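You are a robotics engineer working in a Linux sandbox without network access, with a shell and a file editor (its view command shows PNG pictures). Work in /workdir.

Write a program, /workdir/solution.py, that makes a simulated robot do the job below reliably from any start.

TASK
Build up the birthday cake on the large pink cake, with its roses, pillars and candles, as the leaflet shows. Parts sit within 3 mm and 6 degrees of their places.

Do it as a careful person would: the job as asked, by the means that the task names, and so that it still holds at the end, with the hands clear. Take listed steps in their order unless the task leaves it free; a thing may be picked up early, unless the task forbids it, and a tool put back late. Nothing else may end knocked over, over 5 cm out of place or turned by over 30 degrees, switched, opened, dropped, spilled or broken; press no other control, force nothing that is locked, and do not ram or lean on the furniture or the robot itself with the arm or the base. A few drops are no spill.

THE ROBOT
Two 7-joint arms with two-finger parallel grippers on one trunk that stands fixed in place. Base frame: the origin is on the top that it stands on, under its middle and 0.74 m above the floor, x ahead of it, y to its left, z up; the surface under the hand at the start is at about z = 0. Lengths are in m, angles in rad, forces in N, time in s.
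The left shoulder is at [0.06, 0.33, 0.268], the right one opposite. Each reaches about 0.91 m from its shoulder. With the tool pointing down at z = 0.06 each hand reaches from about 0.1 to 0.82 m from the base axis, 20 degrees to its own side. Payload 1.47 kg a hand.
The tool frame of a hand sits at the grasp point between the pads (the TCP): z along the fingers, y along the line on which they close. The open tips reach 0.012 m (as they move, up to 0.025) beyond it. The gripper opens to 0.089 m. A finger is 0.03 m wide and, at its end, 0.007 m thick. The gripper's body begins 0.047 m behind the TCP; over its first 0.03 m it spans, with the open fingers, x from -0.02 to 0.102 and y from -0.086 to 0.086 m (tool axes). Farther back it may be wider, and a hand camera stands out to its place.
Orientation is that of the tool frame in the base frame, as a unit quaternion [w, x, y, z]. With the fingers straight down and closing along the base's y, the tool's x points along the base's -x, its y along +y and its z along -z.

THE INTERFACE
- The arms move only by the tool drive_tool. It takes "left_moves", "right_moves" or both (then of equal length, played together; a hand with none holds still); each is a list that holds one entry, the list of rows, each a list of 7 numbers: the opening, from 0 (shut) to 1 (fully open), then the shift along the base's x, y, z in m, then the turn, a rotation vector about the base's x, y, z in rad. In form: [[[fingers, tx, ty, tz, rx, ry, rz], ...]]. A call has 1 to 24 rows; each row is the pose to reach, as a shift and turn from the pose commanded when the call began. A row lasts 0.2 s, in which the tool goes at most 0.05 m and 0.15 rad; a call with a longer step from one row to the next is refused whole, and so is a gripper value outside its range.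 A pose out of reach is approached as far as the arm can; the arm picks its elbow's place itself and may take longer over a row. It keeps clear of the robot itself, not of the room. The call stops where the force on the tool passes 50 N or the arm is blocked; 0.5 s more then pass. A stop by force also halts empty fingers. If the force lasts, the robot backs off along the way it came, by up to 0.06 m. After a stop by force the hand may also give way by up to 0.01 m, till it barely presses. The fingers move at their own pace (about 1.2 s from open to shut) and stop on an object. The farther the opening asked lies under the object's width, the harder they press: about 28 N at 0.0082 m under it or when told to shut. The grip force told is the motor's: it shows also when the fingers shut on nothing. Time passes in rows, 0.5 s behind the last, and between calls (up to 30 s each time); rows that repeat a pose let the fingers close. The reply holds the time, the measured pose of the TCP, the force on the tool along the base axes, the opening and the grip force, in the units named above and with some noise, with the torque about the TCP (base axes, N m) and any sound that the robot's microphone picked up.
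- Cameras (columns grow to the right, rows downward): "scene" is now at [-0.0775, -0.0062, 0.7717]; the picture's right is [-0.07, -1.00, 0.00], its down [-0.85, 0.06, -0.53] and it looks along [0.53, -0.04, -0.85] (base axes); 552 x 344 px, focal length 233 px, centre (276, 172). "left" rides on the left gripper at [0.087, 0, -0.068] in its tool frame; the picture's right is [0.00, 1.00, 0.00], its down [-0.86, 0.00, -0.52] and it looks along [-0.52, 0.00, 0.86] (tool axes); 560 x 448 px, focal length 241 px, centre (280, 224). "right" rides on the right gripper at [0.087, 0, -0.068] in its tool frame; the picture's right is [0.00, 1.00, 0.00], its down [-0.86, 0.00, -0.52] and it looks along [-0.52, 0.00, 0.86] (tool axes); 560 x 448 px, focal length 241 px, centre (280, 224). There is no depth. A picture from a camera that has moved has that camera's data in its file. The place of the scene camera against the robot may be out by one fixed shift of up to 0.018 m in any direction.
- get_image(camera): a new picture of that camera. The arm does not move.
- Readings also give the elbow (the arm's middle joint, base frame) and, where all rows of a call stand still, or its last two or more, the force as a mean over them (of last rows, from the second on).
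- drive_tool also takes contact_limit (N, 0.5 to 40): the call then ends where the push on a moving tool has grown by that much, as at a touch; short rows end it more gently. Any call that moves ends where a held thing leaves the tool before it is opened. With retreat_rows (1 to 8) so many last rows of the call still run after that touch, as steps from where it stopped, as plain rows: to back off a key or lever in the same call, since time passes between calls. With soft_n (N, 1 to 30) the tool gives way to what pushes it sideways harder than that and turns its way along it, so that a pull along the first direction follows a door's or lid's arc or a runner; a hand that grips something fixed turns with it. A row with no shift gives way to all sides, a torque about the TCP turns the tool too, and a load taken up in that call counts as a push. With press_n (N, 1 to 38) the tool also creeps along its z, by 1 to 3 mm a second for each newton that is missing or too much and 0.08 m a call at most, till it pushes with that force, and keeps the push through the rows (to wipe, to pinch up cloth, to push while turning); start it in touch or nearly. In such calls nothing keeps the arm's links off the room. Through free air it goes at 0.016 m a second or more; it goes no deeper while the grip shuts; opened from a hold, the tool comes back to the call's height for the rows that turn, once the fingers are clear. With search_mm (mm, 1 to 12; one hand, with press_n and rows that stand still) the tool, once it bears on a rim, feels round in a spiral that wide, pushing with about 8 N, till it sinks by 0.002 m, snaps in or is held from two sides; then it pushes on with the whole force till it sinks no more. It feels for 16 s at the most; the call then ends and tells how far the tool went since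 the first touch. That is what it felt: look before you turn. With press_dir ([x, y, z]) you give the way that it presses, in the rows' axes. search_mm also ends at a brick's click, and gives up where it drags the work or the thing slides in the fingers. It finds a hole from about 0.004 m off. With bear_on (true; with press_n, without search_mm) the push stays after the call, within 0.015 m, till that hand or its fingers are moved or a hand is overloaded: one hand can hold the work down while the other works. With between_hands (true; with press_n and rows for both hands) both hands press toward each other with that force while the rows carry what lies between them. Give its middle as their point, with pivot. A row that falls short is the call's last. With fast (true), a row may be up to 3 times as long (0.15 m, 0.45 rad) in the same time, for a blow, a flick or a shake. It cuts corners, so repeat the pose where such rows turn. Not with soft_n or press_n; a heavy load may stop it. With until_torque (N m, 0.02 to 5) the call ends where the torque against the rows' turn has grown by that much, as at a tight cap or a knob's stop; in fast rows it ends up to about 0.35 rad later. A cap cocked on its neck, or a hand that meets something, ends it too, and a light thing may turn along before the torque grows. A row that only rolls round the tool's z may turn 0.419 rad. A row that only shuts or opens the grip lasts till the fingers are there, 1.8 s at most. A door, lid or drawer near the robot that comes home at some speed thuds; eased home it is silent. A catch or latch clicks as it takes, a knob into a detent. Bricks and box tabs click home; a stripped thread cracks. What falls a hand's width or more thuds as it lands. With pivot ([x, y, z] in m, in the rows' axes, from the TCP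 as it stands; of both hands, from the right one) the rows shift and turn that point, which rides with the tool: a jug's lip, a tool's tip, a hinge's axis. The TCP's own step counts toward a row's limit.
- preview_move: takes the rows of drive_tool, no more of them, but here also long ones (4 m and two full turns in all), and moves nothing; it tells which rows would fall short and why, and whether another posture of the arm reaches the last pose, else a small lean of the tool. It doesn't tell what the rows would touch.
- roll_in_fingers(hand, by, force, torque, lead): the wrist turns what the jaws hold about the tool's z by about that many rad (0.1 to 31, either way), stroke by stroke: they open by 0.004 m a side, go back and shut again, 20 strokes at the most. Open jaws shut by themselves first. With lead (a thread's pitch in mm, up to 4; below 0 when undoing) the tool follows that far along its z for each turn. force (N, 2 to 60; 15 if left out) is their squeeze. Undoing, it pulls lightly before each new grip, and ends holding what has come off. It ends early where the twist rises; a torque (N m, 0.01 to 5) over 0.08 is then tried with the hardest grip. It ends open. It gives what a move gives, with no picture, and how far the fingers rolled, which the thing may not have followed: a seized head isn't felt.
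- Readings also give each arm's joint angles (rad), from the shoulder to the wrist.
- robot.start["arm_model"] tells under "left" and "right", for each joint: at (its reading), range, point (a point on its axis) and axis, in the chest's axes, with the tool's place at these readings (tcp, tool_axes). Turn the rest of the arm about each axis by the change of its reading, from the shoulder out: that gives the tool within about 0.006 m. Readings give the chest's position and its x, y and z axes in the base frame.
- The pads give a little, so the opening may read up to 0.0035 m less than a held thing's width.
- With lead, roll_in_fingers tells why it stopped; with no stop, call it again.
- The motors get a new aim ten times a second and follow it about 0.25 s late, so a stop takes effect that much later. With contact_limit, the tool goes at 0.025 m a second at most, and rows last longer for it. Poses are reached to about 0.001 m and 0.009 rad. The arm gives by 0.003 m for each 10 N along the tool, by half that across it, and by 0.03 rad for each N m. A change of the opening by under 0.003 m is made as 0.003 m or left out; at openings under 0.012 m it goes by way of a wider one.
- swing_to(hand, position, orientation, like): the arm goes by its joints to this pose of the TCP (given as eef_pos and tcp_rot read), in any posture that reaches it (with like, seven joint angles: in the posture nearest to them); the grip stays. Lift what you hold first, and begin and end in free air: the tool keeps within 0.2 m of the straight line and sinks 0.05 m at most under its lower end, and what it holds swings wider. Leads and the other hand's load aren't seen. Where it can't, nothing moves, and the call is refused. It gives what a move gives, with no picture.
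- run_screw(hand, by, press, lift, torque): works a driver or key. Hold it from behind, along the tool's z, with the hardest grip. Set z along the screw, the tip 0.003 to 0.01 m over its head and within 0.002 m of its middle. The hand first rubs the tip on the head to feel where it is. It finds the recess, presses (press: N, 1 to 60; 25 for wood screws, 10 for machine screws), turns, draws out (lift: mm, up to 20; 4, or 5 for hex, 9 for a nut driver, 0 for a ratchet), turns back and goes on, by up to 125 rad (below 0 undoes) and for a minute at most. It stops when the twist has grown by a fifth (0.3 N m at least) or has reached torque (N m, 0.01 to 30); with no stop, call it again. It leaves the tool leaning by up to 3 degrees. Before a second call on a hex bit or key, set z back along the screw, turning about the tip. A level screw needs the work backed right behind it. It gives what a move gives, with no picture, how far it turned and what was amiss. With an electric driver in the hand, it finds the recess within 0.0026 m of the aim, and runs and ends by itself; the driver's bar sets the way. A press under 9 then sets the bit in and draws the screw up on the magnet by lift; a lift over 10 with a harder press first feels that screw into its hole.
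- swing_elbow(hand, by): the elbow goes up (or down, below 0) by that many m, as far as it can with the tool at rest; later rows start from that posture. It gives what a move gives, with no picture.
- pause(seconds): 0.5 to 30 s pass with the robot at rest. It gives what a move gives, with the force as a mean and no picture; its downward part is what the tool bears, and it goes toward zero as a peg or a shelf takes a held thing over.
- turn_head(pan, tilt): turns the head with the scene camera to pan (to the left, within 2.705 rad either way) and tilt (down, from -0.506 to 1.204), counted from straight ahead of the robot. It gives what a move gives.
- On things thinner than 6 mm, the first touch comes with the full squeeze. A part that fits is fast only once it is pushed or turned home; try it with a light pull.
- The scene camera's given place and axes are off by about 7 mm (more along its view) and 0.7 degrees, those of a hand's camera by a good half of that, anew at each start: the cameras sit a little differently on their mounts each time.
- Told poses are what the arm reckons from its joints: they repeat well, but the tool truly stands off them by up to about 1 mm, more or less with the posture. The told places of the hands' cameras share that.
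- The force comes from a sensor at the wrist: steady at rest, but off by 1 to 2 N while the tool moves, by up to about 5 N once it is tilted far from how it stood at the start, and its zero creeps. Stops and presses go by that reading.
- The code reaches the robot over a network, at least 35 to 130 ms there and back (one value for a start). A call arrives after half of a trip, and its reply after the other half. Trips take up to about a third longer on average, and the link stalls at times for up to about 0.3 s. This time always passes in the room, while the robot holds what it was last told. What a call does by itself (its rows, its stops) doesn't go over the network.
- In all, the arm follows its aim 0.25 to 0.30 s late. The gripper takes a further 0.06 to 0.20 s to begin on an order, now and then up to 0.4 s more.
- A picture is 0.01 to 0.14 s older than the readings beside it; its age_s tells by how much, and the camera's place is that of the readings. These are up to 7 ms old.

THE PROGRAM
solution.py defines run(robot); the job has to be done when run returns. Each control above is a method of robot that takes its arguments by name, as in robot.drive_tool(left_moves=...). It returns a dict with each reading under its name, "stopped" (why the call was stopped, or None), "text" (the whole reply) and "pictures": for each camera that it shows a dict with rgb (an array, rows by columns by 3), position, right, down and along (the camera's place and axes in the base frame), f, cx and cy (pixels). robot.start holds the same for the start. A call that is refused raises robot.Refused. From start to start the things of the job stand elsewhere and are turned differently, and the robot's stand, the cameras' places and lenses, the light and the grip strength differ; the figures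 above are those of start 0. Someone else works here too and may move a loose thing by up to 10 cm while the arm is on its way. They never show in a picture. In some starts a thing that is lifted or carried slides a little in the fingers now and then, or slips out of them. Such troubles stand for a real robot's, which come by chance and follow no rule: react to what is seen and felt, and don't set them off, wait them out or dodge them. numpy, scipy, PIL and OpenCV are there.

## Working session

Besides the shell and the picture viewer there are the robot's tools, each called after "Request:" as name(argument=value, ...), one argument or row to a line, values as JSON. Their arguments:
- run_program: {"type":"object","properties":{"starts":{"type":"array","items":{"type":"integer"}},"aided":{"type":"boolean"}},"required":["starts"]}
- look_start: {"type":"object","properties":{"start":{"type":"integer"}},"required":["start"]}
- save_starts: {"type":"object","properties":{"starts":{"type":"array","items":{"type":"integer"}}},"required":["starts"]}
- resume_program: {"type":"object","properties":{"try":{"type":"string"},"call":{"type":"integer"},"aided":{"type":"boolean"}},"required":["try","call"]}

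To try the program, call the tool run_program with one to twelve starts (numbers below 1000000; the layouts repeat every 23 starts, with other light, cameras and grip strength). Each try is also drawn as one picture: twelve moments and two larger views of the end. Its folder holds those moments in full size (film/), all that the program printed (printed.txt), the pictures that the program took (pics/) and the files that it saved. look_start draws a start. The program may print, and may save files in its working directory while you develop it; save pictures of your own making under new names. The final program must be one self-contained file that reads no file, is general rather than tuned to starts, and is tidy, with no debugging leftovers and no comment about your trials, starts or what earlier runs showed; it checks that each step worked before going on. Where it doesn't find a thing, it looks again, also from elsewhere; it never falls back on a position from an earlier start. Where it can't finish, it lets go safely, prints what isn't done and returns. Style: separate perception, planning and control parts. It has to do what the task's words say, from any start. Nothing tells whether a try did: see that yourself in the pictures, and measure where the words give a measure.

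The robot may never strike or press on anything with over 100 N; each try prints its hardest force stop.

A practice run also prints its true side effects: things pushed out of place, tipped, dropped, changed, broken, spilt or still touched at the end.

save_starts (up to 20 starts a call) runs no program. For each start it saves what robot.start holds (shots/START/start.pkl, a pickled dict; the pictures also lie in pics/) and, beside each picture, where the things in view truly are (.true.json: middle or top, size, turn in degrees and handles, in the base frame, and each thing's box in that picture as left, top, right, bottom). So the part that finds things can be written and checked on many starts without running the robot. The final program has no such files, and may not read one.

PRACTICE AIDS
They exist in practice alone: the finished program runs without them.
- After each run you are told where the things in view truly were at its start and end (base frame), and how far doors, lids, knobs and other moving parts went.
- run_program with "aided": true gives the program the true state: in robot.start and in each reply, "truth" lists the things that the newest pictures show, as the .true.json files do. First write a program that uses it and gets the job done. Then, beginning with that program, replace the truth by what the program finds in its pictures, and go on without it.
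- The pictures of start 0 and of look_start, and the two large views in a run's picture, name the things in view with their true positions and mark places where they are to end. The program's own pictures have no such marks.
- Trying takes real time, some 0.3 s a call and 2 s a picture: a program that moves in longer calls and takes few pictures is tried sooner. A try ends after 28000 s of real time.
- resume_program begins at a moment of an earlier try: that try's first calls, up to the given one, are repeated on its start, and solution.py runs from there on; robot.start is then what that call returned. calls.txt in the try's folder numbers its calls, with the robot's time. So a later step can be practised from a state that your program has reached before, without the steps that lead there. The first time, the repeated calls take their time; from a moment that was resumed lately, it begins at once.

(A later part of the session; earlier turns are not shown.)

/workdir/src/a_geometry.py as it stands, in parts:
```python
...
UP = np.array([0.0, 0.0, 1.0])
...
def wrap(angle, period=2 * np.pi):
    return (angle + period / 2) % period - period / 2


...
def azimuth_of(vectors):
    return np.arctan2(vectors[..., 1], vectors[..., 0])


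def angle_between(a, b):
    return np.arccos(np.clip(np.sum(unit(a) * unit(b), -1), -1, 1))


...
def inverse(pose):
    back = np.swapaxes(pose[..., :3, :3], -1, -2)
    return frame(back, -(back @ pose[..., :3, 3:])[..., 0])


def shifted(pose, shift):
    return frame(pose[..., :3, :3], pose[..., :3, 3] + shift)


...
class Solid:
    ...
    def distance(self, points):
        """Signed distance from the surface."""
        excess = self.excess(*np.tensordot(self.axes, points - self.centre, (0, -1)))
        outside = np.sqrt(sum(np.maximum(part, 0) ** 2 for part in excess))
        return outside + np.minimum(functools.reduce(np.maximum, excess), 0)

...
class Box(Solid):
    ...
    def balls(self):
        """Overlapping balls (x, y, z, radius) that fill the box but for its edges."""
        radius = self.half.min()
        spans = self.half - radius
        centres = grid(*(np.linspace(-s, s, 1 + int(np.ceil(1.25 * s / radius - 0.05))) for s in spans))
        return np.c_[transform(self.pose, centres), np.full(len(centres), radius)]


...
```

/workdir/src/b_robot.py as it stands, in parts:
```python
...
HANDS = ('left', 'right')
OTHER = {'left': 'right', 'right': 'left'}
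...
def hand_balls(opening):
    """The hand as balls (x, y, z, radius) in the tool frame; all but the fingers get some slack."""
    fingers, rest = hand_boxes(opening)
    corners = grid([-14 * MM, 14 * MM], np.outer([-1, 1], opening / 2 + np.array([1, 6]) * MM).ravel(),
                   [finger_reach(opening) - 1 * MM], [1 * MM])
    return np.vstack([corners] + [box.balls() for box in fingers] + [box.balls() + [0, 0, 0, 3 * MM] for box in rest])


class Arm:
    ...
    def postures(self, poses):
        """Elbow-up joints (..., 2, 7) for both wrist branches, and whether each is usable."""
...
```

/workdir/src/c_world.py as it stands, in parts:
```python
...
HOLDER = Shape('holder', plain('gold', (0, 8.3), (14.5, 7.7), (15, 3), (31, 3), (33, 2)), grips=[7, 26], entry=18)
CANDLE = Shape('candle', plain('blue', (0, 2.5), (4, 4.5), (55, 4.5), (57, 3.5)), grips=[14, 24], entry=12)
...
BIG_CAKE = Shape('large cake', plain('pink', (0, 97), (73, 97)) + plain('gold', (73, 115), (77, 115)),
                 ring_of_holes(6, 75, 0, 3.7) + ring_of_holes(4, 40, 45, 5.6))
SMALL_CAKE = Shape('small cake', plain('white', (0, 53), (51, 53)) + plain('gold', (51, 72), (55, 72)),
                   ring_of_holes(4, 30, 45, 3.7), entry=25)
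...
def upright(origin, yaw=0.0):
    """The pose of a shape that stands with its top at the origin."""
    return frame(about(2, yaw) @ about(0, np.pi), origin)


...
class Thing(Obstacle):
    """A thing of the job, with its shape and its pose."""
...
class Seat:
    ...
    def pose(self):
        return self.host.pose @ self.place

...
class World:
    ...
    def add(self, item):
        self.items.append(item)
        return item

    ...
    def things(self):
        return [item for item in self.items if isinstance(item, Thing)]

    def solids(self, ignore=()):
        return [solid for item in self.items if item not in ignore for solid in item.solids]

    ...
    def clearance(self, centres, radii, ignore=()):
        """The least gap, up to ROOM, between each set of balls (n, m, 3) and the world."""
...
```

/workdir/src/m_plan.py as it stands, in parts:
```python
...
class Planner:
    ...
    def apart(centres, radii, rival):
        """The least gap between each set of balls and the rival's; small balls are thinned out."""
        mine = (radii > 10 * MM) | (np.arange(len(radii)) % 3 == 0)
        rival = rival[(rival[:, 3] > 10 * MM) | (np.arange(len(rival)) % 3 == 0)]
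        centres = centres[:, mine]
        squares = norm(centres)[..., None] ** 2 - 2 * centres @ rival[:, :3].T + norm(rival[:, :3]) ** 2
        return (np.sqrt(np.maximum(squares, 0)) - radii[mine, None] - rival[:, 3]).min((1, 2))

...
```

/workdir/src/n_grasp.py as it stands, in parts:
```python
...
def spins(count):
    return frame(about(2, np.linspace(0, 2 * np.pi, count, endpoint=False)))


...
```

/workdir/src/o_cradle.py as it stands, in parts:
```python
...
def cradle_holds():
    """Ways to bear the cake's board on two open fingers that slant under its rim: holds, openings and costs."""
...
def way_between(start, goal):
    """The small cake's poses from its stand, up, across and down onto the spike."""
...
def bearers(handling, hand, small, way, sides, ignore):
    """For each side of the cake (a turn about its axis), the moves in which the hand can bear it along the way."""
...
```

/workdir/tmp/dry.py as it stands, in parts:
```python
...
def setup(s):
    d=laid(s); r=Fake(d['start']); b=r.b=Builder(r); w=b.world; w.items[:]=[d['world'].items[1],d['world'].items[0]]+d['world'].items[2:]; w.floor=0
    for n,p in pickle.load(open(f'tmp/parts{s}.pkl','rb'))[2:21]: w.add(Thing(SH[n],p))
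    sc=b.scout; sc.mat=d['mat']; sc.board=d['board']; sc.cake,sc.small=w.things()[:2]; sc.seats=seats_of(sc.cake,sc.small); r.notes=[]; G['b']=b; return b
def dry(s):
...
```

```bash
cd /workdir; cat src/b_robot.py; cat src/r_motion.py
```

```text
# ======================================================================================
# Models: the robot
# ======================================================================================

HANDS = ('left', 'right')
OTHER = {'left': 'right', 'right': 'left'}
WIDEST = 89 * MM
PAD_HALF_WIDTH, PAD_LENGTH = 15 * MM, 38 * MM
MOUNT = frame(np.array([[0, 1, 0], [-0.8558, 0, -0.5173], [-0.5173, 0, 0.8558]]).T, (0.087, 0, -0.068))
HEAD_POST = [Cylinder(np.zeros(3), UP, 0.2, 0.06), Box(frame(origin=(0.02, 0, 0.13)), (0.09, 0.035, 0.07)),
             Cylinder(np.array([-0.05, 0, 0.15]), UP, 0.75, 0.075)]


def finger_reach(opening):
    """How far the finger tips stand beyond the tool's origin; they swing on 55 mm links."""
    sideways = 35.5 * MM - (WIDEST - opening) / 2
    return np.sqrt((55 * MM) ** 2 - sideways ** 2) - 30 * MM


def hand_boxes(opening):
    """The hand in the tool frame, as two lists of boxes: the fingers and the rest."""
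    gap, tip = opening / 2 / MM, finger_reach(opening) / MM
    knuckle = np.array([46, -44]) + np.array([32, -21]) * opening / WIDEST

    def block(centre, half, axes=np.eye(3)):
        return Box(frame(axes, np.array(centre) * MM), np.array(half) * MM)

    def link(side, a, b, half_x, half_y):
        ends = [np.array([0, side * y, z]) * MM for y, z in (a, b)]
        return Box.between(*ends, half_x * MM, half_y * MM)

    fingers, rest = [], []
    for side in (-1, 1):
        fingers += [block((0, side * (gap + 3.5), tip - 19), (15, 3.5, 19)),
                    block((0, side * (gap + 8.5), tip - 27), (9, 4.5, 18))]
        rest += [link(side, (gap + 10, tip - 47), (20, -68), 15, 7),
                 link(side, (gap + 13, tip - 45), knuckle, 9, 9),
                 link(side, knuckle, (35, -85), 9, 9),
                 block((0, side * 47, -165), (10, 10, 10))]
    rest += [block((4.5, 0, -66), (27, 51, 19)), block((0, 0, -112), (37, 50, 37)),
             block((-44, 0, -100), (14, 17, 20)), block((0, 0, -225), (40, 40, 78)),
             block((95, 0, -82), (16, 16, 16), MOUNT[:3, :3]),
             Box.between(np.array([85, 0, -92]) * MM, np.array([38, 0, -124]) * MM, 7 * MM, 7 * MM)]
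    return fingers, rest


@functools.lru_cache(64)
def hand_balls(opening):
    """The hand as balls (x, y, z, radius) in the tool frame; all but the fingers get some slack."""
    fingers, rest = hand_boxes(opening)
    corners = grid([-14 * MM, 14 * MM], np.outer([-1, 1], opening / 2 + np.array([1, 6]) * MM).ravel(),
                   [finger_reach(opening) - 1 * MM], [1 * MM])
    return np.vstack([corners] + [box.balls() for box in fingers] + [box.balls() + [0, 0, 0, 3 * MM] for box in rest])


class Arm:
    """Kinematics of one arm, from the model in the start reading."""

    LIMIT_MARGIN = np.array([0.3, 0.15, 0.3, 0.15, 0.35, 0.12, 0.4])
    COLUMN = [(0, 0.11), (0.08, 0.07), (0.14, 0.07), (0.2, 0.07), (0.26, 0.075)]
    UPPER_ARM = [(0, 82), (0.17, 82), (0.35, 82), (0.35, 40), (0.35, 0), (0.6, 0), (0.85, 0)]
    BALL_RADII = np.array([56, 56, 56, 56, 56, 65, 72, 100, 85, 70, 62, 62, 70, 58, 58, 58]) * MM

    def __init__(self, start, hand):
        model = start['arm_model'][hand]
        chest = frame(np.array(start['chest axes']).T, start['chest position'])
        self.low, self.high = np.array(model['range']).T
        self.points = transform(chest, np.array(model['point']))
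        self.axes = unit(np.array(model['axis']) @ chest[:3, :3].T)
        tool_axes = rotation(rotation_vector(np.array(model['tool_axes']).T))
        self.tool = chest @ frame(tool_axes, model['tcp'])
        self.tool, self.points, self.axes = (x[0] for x in self.forward(-np.array([model['at']])))
        self.shoulder = self.points[1]
        self.column = np.array([[*(self.shoulder - UP * drop), radius] for drop, radius in self.COLUMN])
        self.signs = np.sign(self.axes[range(7), [2, 1, 2, 1, 2, 1, 2]])

    def forward(self, joints):
        """Tool poses, and a point on and the direction of each joint's axis, for joints (n, 7)."""
        turns = rotation(joints[:, :, None] * self.axes)
        axes, shift = np.tile(np.eye(3), (len(joints), 1, 1)), np.zeros((len(joints), 3))
        points, directions = [], []
        for j in range(7):
            points.append(axes @ self.points[j] + shift)
            directions.append(axes @ self.axes[j])
            axes = axes @ turns[:, j]
            shift = points[-1] - axes @ self.points[j]
        return frame(axes, shift) @ self.tool, np.stack(points, 1), np.stack(directions, 1)

    def postures(self, poses):
        """Elbow-up joints (..., 2, 7) for both wrist branches, and whether each is usable."""
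        upper, fore, wrist = np.diff(self.points[[1, 3, 4, 6]], axis=0)
        motion = (poses @ inverse(self.tool))[..., None, :, :]
        turned = motion[..., :3, :3]
        flange = turned @ self.points[6] + motion[..., :3, 3] - self.shoulder
        branch = np.array([1.0, -1.0])
        centre = (flange - turned[..., 2] * wrist[2]) * np.ones((2, 1))
        for _ in range(9):
            span, swivel = norm(centre), azimuth_of(centre)
            slope = np.arctan2(norm(centre[..., :2]), centre[..., 2])
            spread = (upper @ upper - fore @ fore) / span
            cosines = (span + spread) / 2 / norm(upper), (span - spread) / 2 / norm(fore)
            lean = slope - np.arccos(np.clip(cosines[0], -1, 1)) - np.arctan2(upper[0], upper[2])
            bend = slope + np.arccos(np.clip(cosines[1], -1, 1)) - np.arctan2(fore[0], fore[2])
            forearm = about(2, swivel) @ about(1, bend)
            rest = np.swapaxes(forearm, -1, -2) @ turned
            twist = np.arctan2(branch * rest[..., 1, 2], branch * rest[..., 0, 2])
            nod = branch * np.arccos(np.clip(rest[..., 2, 2], -1, 1))
            previous, centre = centre, flange - forearm @ about(2, twist) @ about(1, nod) @ wrist
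        roll = np.arctan2(branch * rest[..., 2, 1], -branch * rest[..., 2, 0])
        joints = np.stack([swivel, lean, 0 * lean, bend - lean, twist, nod, roll], -1) * self.signs
        usable = (norm(centre - previous) < 2 * MM) & (np.maximum(*np.abs(cosines)) < 0.992)
        within = (joints > self.low + self.LIMIT_MARGIN) & (joints < self.high - self.LIMIT_MARGIN)
        return joints, usable & within.all(-1)

    def balls(self, joints, hand):
        """Centres (n, m, 3) and radii (m) of balls that cover the arm and the hand's balls."""
        tools, points, axes = self.forward(joints)
        shoulder, upper_end, elbow, wrist, flange = (points[:, j] for j in (1, 2, 3, 4, 6))
        along = axes[:, 4] * np.sign(np.sum(axes[:, 4] * (wrist - elbow), -1))[:, None]
        inward = -np.sign(self.shoulder[1]) * self.signs[1] * axes[:, 1]
        centres = [shoulder + (upper_end - shoulder) * share + inward * aside * MM for share, aside in self.UPPER_ARM]
        centres += [elbow] + [wrist - along * back for back in (0.33, 0.26, 0.19, 0.12, 0.05)]
        centres += [wrist - axes[:, 5] * 0.04, wrist + axes[:, 5] * 0.04, (2 * wrist + flange) / 3]
        centres = np.concatenate([np.stack(centres, 1), transform(tools, hand[:, :3])], 1)
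        return centres, np.r_[self.BALL_RADII, hand[:, 3]]

    def solids(self, joints, tool, opening):
        """The arm and its hand as solids, to tell what they hide."""
        centres, radii = self.balls(joints[None], np.zeros((0, 4)))
        balls = np.vstack([self.column, np.c_[centres[0], radii]])
        return [Ball(ball[:3], ball[3]) for ball in balls] + [box.moved(tool) for box in sum(hand_boxes(opening), [])]


# ======================================================================================
# Control: moving the arms
# ======================================================================================

MOST_ROWS = 24


class Setback(Exception):
    """A step did not work out; the job may try it another way."""


class NoWay(Setback):
    """An arm cannot get where it is wanted."""


class Lost(Setback):
    """A thing of the shape is not at the spot where it was expected."""

    def __init__(self, shape, spot):
        super().__init__(f'a {shape.name} is missing')
        self.shape, self.spot = shape, spot


class Arms:
    """Moves the two arms and keeps their latest readings."""

    def __init__(self, robot, planner):
        self.robot, self.planner, self.reading = robot, planner, robot.start
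        self.rested = False
        self.asked = {hand: WIDEST for hand in HANDS}
        self.load = {hand: np.zeros((0, 4)) for hand in HANDS}
        self.mounts = {hand: MOUNT for hand in HANDS}
        self.casts = {hand: np.zeros(3, np.float32) for hand in HANDS}

    def pose(self, hand):
        turn = Rotation.from_quat(np.roll(self.reading[hand + '_tcp_rot'], -1))
        return frame(turn.as_matrix(), self.reading[hand + '_eef_pos'])

    def joints(self, hand):
        return np.array(self.reading[hand + '_joint angles'])

    def opening(self, hand):
        return float(self.reading[hand + '_opening'])

    def force(self, hand):
        return np.array(self.reading.get(hand + '_mean force', self.reading[hand + '_force']))

    def body(self, hand):
        """The hand and what it holds, as balls in the tool frame."""
        return np.vstack([hand_balls(self.opening(hand)), self.load[hand]])

    def occupied(self, hand):
        return self.planner.occupied(hand, self.joints(hand), self.body(hand))

    def picture(self, hand):
        """A picture from a hand, or from the head for None, once the arms have come to rest."""
        if not self.rested:
            self.rest()
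        camera = hand or 'scene'
        view = View(self.robot.get_image(camera=camera)['pictures'][camera], hand)
        if hand:
            view.tool = frame(view.pose[:3, :3] @ MOUNT[:3, :3].T, self.pose(hand)[:3, 3])
            view.pose = view.tool @ self.mounts[hand]
            view.tints -= self.casts[hand]
        for side in HANDS:
            view.robot += self.planner.arms[side].solids(self.joints(side), self.pose(side), self.opening(side))
        return view

    def rest(self):
        self.reading, self.rested = self.robot.pause(seconds=0.5), True

    def drive(self, paths, **options):
        """Takes each hand through its poses, one to a row; tells whether it was stopped on the way."""
        moves = {}
        for hand, poses in paths.items():
            now = self.pose(hand)
            turns = rotation_vector(poses[:, :3, :3] @ now[:3, :3].T)
            grip = np.full(len(poses), self.asked[hand] / WIDEST)
            moves[hand + '_moves'] = [np.c_[grip, poses[:, :3, 3] - now[:3, 3], turns].tolist()]
        try:
            self.reading, self.rested = self.robot.drive_tool(**moves, **options), False
        except self.robot.Refused as refusal:
            raise NoWay(f'a move was refused: {refusal}') from refusal
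        return bool(self.reading['stopped'])

    def slide(self, hand, goal, pace=25 * MM, rests=0, **options):
        return self.slide_all({hand: goal}, pace, rests, **options)

    def slide_all(self, goals, pace, rests=0, **options):
        """Moves each tool along a straight line and keeps it there for some rows; tells whether it was stopped."""
        rows = min(max(steps_between(self.pose(hand), goal, pace, 0.1) for hand, goal in goals.items()), MOST_ROWS - rests)
        shares = np.minimum(np.arange(1, rows + rests + 1) / rows, 1)
        return self.drive({hand: blend(self.pose(hand), goal, shares) for hand, goal in goals.items()}, **options)

    def bear(self, start, goal, pace, **options):
        """Moves both hands as one, so that what they bear goes gently from one pose to another; tells of a stop."""
        calls = steps_between(start, goal, pace * (MOST_ROWS - 1), 0.5)
        for begin, end in itertools.pairwise(blend(start, goal, np.linspace(0, 1, calls + 1))):
            rows = np.clip(steps_between(begin, end, pace, 0.025), 3, MOST_ROWS - 1)
            speeds = np.r_[np.minimum(np.minimum(np.arange(rows), np.arange(rows)[::-1]) + 1, 3), 0]
            motions = blend(begin, end, np.cumsum(speeds) / speeds.sum()) @ inverse(begin)
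            if self.drive({hand: motions @ self.pose(hand) for hand in HANDS}, **options):
                return True
        return False

    def grip(self, hand, opening):
        """Drives the fingers to an opening and returns the one that they reach."""
        self.asked[hand] = opening
        self.drive({hand: self.pose(hand)[None]})
        return self.opening(hand)

    def press(self, hand, height, most):
        """Pushes the tool down to a height, making up for the arm's give, with about `most` newtons at most.

        It ends unloaded, and returns by how much it stayed above that height.
        """
        idle, give = self.force(hand)[2], 0.0
        for _ in range(4):
            spare = most - (self.force(hand)[2] - idle)
            goal = shifted(self.pose(hand), UP * (height - self.pose(hand)[2, 3]))
            stopped = self.slide(hand, goal, 1.5 * MM, 2, contact_limit=float(np.clip(spare, 3, 30)))
            short = self.pose(hand)[2, 3] - height
            give = 0.0 if stopped else give + short
            if stopped or short < 0.4 * MM or self.force(hand)[2] - idle > most - 2:
                break
        if give > 0.5 * MM:
            self.slide(hand, shifted(self.pose(hand), UP * min(give, 5 * MM)))
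        return short

    def swing(self, hand, joints, pose=None, splits=3):
        """Goes straight through the joints' space, in halves where the tool would stray too far."""
        now = self.joints(hand)
        if pose is None:
            pose = self.planner.arms[hand].forward(joints[None])[0][0]
        if not splits or self.planner.is_direct(hand, now, joints):
            turn = np.roll(Rotation.from_matrix(pose[:3, :3]).as_quat(), 1)
            self.rested = False
            try:
                self.reading = self.robot.swing_to(hand=hand, position=pose[:3, 3].tolist(),
                                                   orientation=turn.tolist(), like=joints.tolist())
            except self.robot.Refused as refusal:
                if not splits:
                    raise NoWay(f'the {hand} arm cannot swing there: {refusal}') from refusal
            else:
                if self.reading['stopped']:
                    raise Setback(f'the {hand} arm was stopped: {self.reading["stopped"]}')
                return
        self.swing(hand, (now + joints) / 2, None, splits - 1)
        self.swing(hand, joints, pose, splits - 1)

    def go(self, hand, pose, track, may_shift_other=True):
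        """Takes the hand to a pose in free air, moving the other arm aside if it is in the way.

        `track` is the posture for that pose, or several that the hand is about to take, ending with that one.
        """
        body, other, track = self.body(hand), OTHER[hand], np.atleast_2d(track)
        rival, joints, route = self.occupied(other), track[-1], None
        if self.planner.apart(*self.planner.arms[hand].balls(track, body), rival).min() > ROUTE_GAP:
            route = self.planner.route(hand, self.joints(hand), joints, body, rival)
        if route is None and may_shift_other:
            way = np.vstack([track, np.linspace(self.joints(hand), joints, 4)])
            self.step_aside(other, self.planner.occupied(hand, way, body))
            route = self.planner.route(hand, self.joints(hand), joints, body, self.occupied(other))
        if route is None:
            raise NoWay(f'no free way for the {hand} arm')
        for via in route[:-1]:
            self.swing(hand, via)
        self.swing(hand, joints, pose)

    def step_aside(self, hand, keep_off=np.zeros((0, 4))):
        """Parks the hand, fingers down, well away from the given balls."""
        arm = self.planner.arms[hand]
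        outward = np.sign(arm.shoulder[1])
        swivel, span, height, yaw = grid(np.arange(-0.4, 1.3, 0.2), [0.25, 0.35, 0.45], [0.25, 0.33, 0.42], [-1, 0, 1]).T
        places = arm.shoulder * [1, 1, 0] + direction(outward * swivel) * span[:, None] + height[:, None] * UP
        poses = upright(places, outward * swivel + yaw)
        for berth in (0.07, 0.03, 0.0):
            found = self.planner.choose(hand, poses, np.zeros(len(poses)), self.joints(hand), self.body(hand),
                                        keep_off + [0, 0, 0, berth])
            if found:
                break
        self.go_to_any(found, may_shift_other=False)

    def park(self):
        """Takes both hands up and away from the work, as far as there is a way."""
        for hand in sorted(HANDS, key=lambda hand: -self.pose(hand)[2, 3]):
            with contextlib.suppress(NoWay):
                self.step_aside(hand, self.occupied(OTHER[hand]))

    def go_to_any(self, options, may_shift_other=True):
        """Goes to the cheapest of the options (cost, hand, pose, joints) that has a free way; returns its hand."""
        for _, hand, pose, joints in sorted(options, key=lambda option: option[0]):
            try:
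                self.go(hand, pose, joints, may_shift_other)
                return hand
            except NoWay:
                continue
        raise NoWay('no free way for an arm')
```

```bash
cd /workdir; cat > tmp/t42.py <<'EOF'
import sys
sys.argv=['x']+sys.argv[1:]
exec(open('/workdir/tmp/dry.py').read())
def prep(s):
    b=setup(s); w=b.world
    w.items[:]=[i for i in w.items if not isinstance(i,Thing) or i.shape in (HOLDER,CANDLE,BIG_CAKE,SMALL_CAKE)]
    for step in b.scout.seats[:3]:
        for x in step: w.add(Thing(x.shape,x.pose))
    return b
if __name__=='__main__':
  for s in map(int,sys.argv[1:]):
    b=prep(s); w=b.world; H=b.handling; P=b.planner; small=b.scout.small; seat=b.scout.seats[3][0]
    lf=[i for i in w.items if i.name=='leaflet'][0]
    print('==',s,'small',small.top[:2],'big',b.scout.cake.top[:2],'leaflet',lf.solids[0].centre, 'sh',P.arms['left'].shoulder)
    sides=spins(48)
    for goal in seat.pose@spins(4):
        way=way_between(small.pose,goal); turn=wrap(azimuth_of(goal[:3,0])-azimuth_of(small.pose[:3,0]))
        if abs(turn)>2.4: continue
        for tag,ign in (('all',[]),('noloose',[x for x in w.things() if x.shape in (HOLDER,CANDLE)]),('nothing',[i for i in w.items if i.name!='head post'])):
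            out=[]
            for hand in HANDS:
                m=bearers(H,hand,small,way,sides,[small,*ign])
                az=sorted(int(np.degrees(azimuth_of((m[k][0].tool-way[0])[:3,3]))) for k in m if m[k])
                out.append(f'{hand[0]} {az[0]}..{az[-1]} n{len(az)}' if az and len(az)>4 else f'{hand[0]} {az}')
            print(f' turn {np.degrees(turn):.0f} {tag}',out)
EOF
OMP_NUM_THREADS=1 python3 tmp/t42.py 2 9 13 18 19 4
```

```text
== 2 small [0.4676 0.4413] big [0.4619 0.155 ] leaflet [ 0.2426 -0.0684  0.1312] sh [0.0602 0.3301 0.2681]
 turn 2 all ['l -137..155 n30', 'r []']
 turn 2 noloose ['l -137..155 n32', 'r []']
 turn 2 nothing ['l -137..155 n39', 'r []']
 turn -88 all ['l -129..170 n30', 'r []']
 turn -88 noloose ['l -129..170 n32', 'r []']
 turn -88 nothing ['l -129..170 n39', 'r []']
 turn 92 all ['l -137..-2 n9', 'r []']
 turn 92 noloose ['l -137..5 n11', 'r []']
 turn 92 nothing ['l -137..35 n24', 'r []']
== 9 small [0.2154 0.1309] big [ 0.4633 -0.0311] leaflet [ 0.4245 -0.4858  0.1312] sh [0.0598 0.33   0.2681]
 turn 90 all ['l -82..37 n7', 'r [-14, 0, 45]']
 turn 90 noloose ['l -82..37 n9', 'r -14..52 n6']
 turn 90 nothing ['l -82..37 n17', 'r -22..67 n13']
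 turn 0 all ['l [37, 45, 52]', 'r -82..0 n10']
 turn 0 noloose ['l [37, 45, 52]', 'r -82..0 n12']
 turn 0 nothing ['l 7..90 n12', 'r -82..67 n14']
 turn -90 all ['l -90..-14 n6', 'r -75..45 n10']
 turn -90 noloose ['l -90..-7 n8', 'r -75..52 n14']
 turn -90 nothing ['l -90..-7 n12', 'r -75..67 n20']
== 13 small [0.1889 0.119 ] big [ 0.4279 -0.0545] leaflet [ 0.4376 -0.5309  0.1312] sh [0.06   0.33   0.2678]
 turn 88 all ['l -83..36 n9', 'r -76..44 n8']
 turn 88 noloose ['l -83..36 n9', 'r -76..44 n9']
 turn 88 nothing ['l -83..36 n17', 'r -76..66 n20']
 turn -2 all ['l [36, 44]', 'r -83..-1 n12']
 turn -2 noloose ['l [36, 44]', 'r -83..44 n14']
 turn -2 nothing ['l 6..73 n10', 'r -83..66 n21']
 turn -92 all ['l -83..-8 n7', 'r -76..44 n10']
 turn -92 noloose ['l -83..-8 n7', 'r -76..44 n11']
 turn -92 nothing ['l -83..-1 n12', 'r -76..66 n18']
== 18 small [0.2154 0.1309] big [0.4993 0.0408] leaflet [ 0.5104 -0.4459  0.1312] sh [0.0599 0.33   0.268 ]
 turn 88 all ['l -75..52 n10', 'r [45]']
 turn 88 noloose ['l -75..52 n10', 'r [37, 45, 52]']
 turn 88 nothing ['l -75..52 n18', 'r 15..67 n8']
 turn -2 all ['l -90..52 n6', 'r -82..-22 n9']
 turn -2 noloose ['l -90..52 n6', 'r -82..-22 n9']
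 turn -2 nothing ['l -90..90 n14', 'r -82..-22 n9']
 turn -92 all ['l -90..0 n9', 'r -75..45 n12']
 turn -92 noloose ['l -90..0 n9', 'r -75..52 n14']
 turn -92 nothing ['l -90..15 n15', 'r -75..67 n20']
== 19 small [0.4478 0.4517] big [0.4974 0.1603] leaflet [ 0.1968 -0.0332  0.1312] sh [0.0601 0.3299 0.2681]
 turn 90 all ['l -129..43 n8', 'r []']
 turn 90 noloose ['l -129..43 n10', 'r []']
 turn 90 nothing ['l -129..43 n24', 'r []']
 turn -0 all ['l -129..148 n26', 'r []']
 turn -0 noloose ['l -129..148 n28', 'r []']
 turn -0 nothing ['l -129..148 n38', 'r []']
 turn -90 all ['l -129..170 n28', 'r []']
 turn -90 noloose ['l -129..170 n29', 'r []']
 turn -90 nothing ['l -129..170 n39', 'r []']
== 4 small [0.445 0.44 ] big [0.4248 0.157 ] leaflet [ 0.2073 -0.0554  0.1312] sh [0.06   0.3301 0.2681]
 turn -90 all ['l -97..164 n26', 'r -135..-105 n5']
 turn -90 noloose ['l -97..164 n28', 'r -135..-105 n5']
 turn -90 nothing ['l -97..164 n36', 'r -135..-105 n5']
 turn 90 all ['l -135..0 n8', 'r []']
 turn 90 noloose ['l -135..7 n10', 'r []']
 turn 90 nothing ['l -135..29 n23', 'r []']
 turn 0 all ['l -135..142 n28', 'r [-112, -105]']
 turn 0 noloose ['l -135..142 n30', 'r [-112, -105]']
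 turn 0 nothing ['l -135..142 n38', 'r [-112, -105]']
```

```bash
cd /workdir; cat > tmp/t43.py <<'EOF'
import sys
exec(open('/workdir/tmp/t42.py').read().split("if __name__=='__main__':\n  for")[0])
for s in map(int,sys.argv[1:]):
    b=prep(s); w=b.world; H=b.handling; P=b.planner; small=b.scout.small; seat=b.scout.seats[3][0]
    print('==',s, np.round(P.arms['right'].low,2), np.round(P.arms['right'].high,2))
    holds,op,c=cradle_holds()
    for hand in HANDS:
      arm=P.arms[hand]
      for name,pose in (('start',small.pose),('up',shifted(small.pose,UP*.16)),('goal',seat.pose),('over',shifted(seat.pose,UP*.06))):
        line=''
        for az in range(-180,180,15):
            p=upright(pose[:3,3],np.radians(az)); T=p@inverse(holds); q,ok=arm.postures(T)
            ch='.'
            if ok.any():
                ch='x'; J=q[ok]; cl=P.clearance(hand,J,hand_balls(.08),None,[small,*[x for x in w.things() if x.shape in (HOLDER,CANDLE)]])
                n=(cl>1.3e-3).sum()
                if n: ch=str(min(n,9))
            line+=ch
        print(f'{hand:6s}{name:6s}',line[:6],line[6:12],line[12:18],line[18:], int(np.degrees(azimuth_of((T[0]-p)[:3,3]))))
EOF
OMP_NUM_THREADS=1 python3 tmp/t43.py 2 19 9 13 0
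```

```text
== 2 [-3.05 -2.02 -3.05 -0.05 -3.05 -1.66 -3.05] [3.05 2.06 3.05 3.16 3.05 3.11 3.05]
left  start  929999 899935 554889 999999 165
left  up     949999 999998 888899 999999 165
left  goal   999999 998888 889999 999984 164
left  over   999999 998877 889999 999999 164
right start  ..xxxx x..... ...... ...... 165
right up     ..6978 8..... ...... ...... 165
right goal   999299 99999. ...... ..x999 164
right over   999889 99999. ...... ...999 164
== 19 [-3.05 -2.02 -3.05 -0.05 -3.05 -1.66 -3.05] [3.05 2.06 3.05 3.16 3.05 3.11 3.05]
left  start  9.6999 999925 542889 999999 165
left  up     969999 999998 888889 999999 165
left  goal   999999 998766 789999 999999 165
left  over   999999 999655 589999 999999 165
right start  ..xxxx x..... ...... ...... 165
right up     ..6978 8..... ...... ...... 165
right goal   999699 9999.. ...... ...999 165
right over   999499 9999.. ...... ...699 165
== 9 [-3.05 -2.02 -3.05 -0.05 -3.05 -1.66 -3.05] [3.05 2.06 3.05 3.16 3.05 3.11 3.05]
left  start  x2xxx4 8882x8 539995 6....4 165
left  up     942248 888888 899999 8xxxxx 165
left  goal   999999 82...1 699999 999899 165
left  over   999999 61.... 499999 999899 165
right start  xxxxx4 999999 99554x xxxxxx 165
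right up     xxx757 999999 999533 3xxxxx 165
right goal   998999 999999 643346 999999 165
right over   999999 999999 632239 999999 165
== 13 [-3.05 -2.02 -3.05 -0.05 -3.05 -1.66 -3.05] [3.05 2.06 3.05 3.16 3.05 3.11 3.05]
left  start  xxxxxx x88xx8 649975 .....6 165
left  up     9xxxx8 888888 999999 2x.x12 165
left  goal   999999 821112 999999 999499 165
left  over   999999 61...1 899999 999499 165
right start  xxxxxx x99999 96554x xxxxxx 165
right up     xxxx74 999999 999754 1xxxxx 165
right goal   999999 999999 876688 999999 165
right over   999999 999999 865578 999999 165
== 0 [-3.05 -2.02 -3.05 -0.05 -3.05 -1.66 -3.05] [3.05 2.06 3.05 3.16 3.05 3.11 3.05]
left  start  xx1xx5 8881x8 549996 6....x 165
left  up     x64459 888888 899999 xxxxxx 165
left  goal   999999 932112 899999 999899 165
left  over   999999 92...1 699999 999899 165
right start  xxxxxx 999999 99544x xxxxxx 165
right up     xxx158 999999 999322 xxxxxx 165
right goal   999899 999999 643346 999999 165
right over   999999 999999 932224 999999 165
```

```bash
cd /workdir; cat > tmp/t44.py <<'EOF'
import sys
exec(open('/workdir/tmp/t42.py').read().split("if __name__=='__main__':\n  for")[0])
def why(P,w,hand,q,op,ign):
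    c,r=P.arms[hand].balls(q[None],hand_balls(op)); c=c[0]; out=[]
    for it in w.items:
        if it in ign: continue
        g=it.distance(c)-r; i=g.argmin()
        if g[i]<.004: out.append(f'{it.name}:b{i}:{g[i]*1000:.0f}')
    g=c[:,2]-np.minimum(r,.06)
    if g.min()<.004: out.append(f'table:b{g.argmin()}:{g.min()*1000:.0f}')
    for nm,col,sl in (('own',P.arms[hand].column,np.s_[16:]),('othercol',P.arms[OTHER[hand]].column,np.s_[:])):
        g=P.apart(c[None,sl],r[sl],col)[0]
        if g<.004: out.append(f'{nm}:{g*1000:.0f}')
    return ' '.join(out)
if __name__=='__main__':
  s=int(sys.argv[1]); hand=sys.argv[2]
  b=prep(s); w=b.world; H=b.handling; P=b.planner; small=b.scout.small; seat=b.scout.seats[3][0]
  holds,op,c=cradle_holds(); arm=P.arms[hand]
  for az in map(float,sys.argv[3:]):
    p=upright(small.top,np.radians(az)); T=p@inverse(holds); q,ok=arm.postures(T)
    for i,j in zip(*np.nonzero(ok)):
        if op[i]>.07: print(az,f'lean{np.degrees(angle_between(T[i,:3,2],-UP)):.0f}',"in" if T[i,2,0]>0 else "out",np.round(q[i,j],2),why(P,w,hand,q[i,j],op[i],[small]))
EOF
OMP_NUM_THREADS=1 python3 tmp/t44.py 2 right -120; OMP_NUM_THREADS=1 python3 tmp/t44.py 19 right -120;  OMP_NUM_THREADS=1 python3 tmp/t44.py 13 right -120 -100;  OMP_NUM_THREADS=1 python3 tmp/t44.py 13 left 75 95 -60
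```

```text
-120.0 lean24 in [ 1.09  1.26  0.    0.76 -0.03  0.7   0.06] board:b19:3 leaflet:b7:-58
-120.0 lean30 in [ 1.09  1.16  0.    1.   -0.05  0.46  0.08] board:b19:3 leaflet:b7:-31
-120.0 lean36 in [ 1.09  1.12  0.    1.15 -0.09  0.25  0.12] board:b19:3 leaflet:b7:-19 plate:b13:3
-120.0 lean24 in [ 1.12  1.27  0.    0.75 -0.05  0.71  0.1 ] board:b19:3 leaflet:b7:-32
-120.0 lean30 in [ 1.12  1.17  0.    0.99 -0.08  0.46  0.14] board:b19:3 leaflet:b7:-13
-120.0 lean36 in [ 1.11  1.12  0.    1.14 -0.15  0.26  0.2 ] board:b19:3 leaflet:b4:-6 holder:b166:4
-120.0 lean24 in [ 1.66  0.23  0.    2.62  1.35 -0.24 -0.78] board:b17:3 head post:b14:-60
-120.0 lean24 out [ 1.66  0.23  0.    2.62  1.35 -0.24  2.36] board:b23:3 head post:b14:-60
-120.0 lean30 in [ 1.61  0.23  0.    2.8   0.69 -0.43 -0.15] board:b17:3 head post:b210:-44
-120.0 lean36 in [ 1.61  0.3   0.    2.85  0.55 -0.64  0.01] board:b17:3 head post:b165:-46
-120.0 lean36 out [ 1.3   0.13  0.    2.57 -2.44  0.23 -0.48] board:b23:3 head post:b193:-46
-120.0 lean42 in [ 1.62  0.4   0.    2.87  0.51 -0.85  0.1 ] board:b17:3 head post:b202:-44
-120.0 lean42 out [ 1.36  0.11  0.    2.64 -2.55  0.38 -0.32] board:b23:3 head post:b203:-44
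-100.0 lean24 in [ 1.12  0.16  0.    2.79 -0.5  -0.24  0.23] board:b17:3 head post:b161:-9
-100.0 lean30 in [ 1.15  0.2   0.    2.86 -0.29 -0.44  0.05] board:b17:3 head post:b161:-15
-100.0 lean36 in [ 1.15  0.29  0.    2.9  -0.23 -0.67 -0.02] board:b17:3 head post:b159:-17
-100.0 lean42 in [ 1.15  0.4   0.    2.91 -0.21 -0.9  -0.05] board:b17:3 head post:b159:-23
75.0 lean24 in [-0.03  0.1  -0.    2.88 -2.16 -0.49  0.34] board:b17:3
75.0 lean30 in [-0.16  0.19 -0.    2.89 -2.09 -0.55  0.11] board:b17:3
75.0 lean36 in [-0.27  0.29 -0.    2.87 -2.07 -0.62 -0.04] board:b17:3
75.0 lean42 in [-0.35  0.41 -0.    2.84 -2.08 -0.68 -0.14] board:b17:3
-60.0 lean24 out [ 1.03  0.18 -0.    2.43 -0.01  0.94 -0.01] board:b23:3
-60.0 lean30 out [ 1.03  0.26 -0.    2.33 -0.01  1.07 -0.01] board:b23:3
-60.0 lean36 out [ 1.03  0.35 -0.    2.23 -0.01  1.19 -0.01] board:b23:3
-60.0 lean42 out [ 1.03  0.43 -0.    2.13 -0.01  1.32 -0.01] board:b211:2
```

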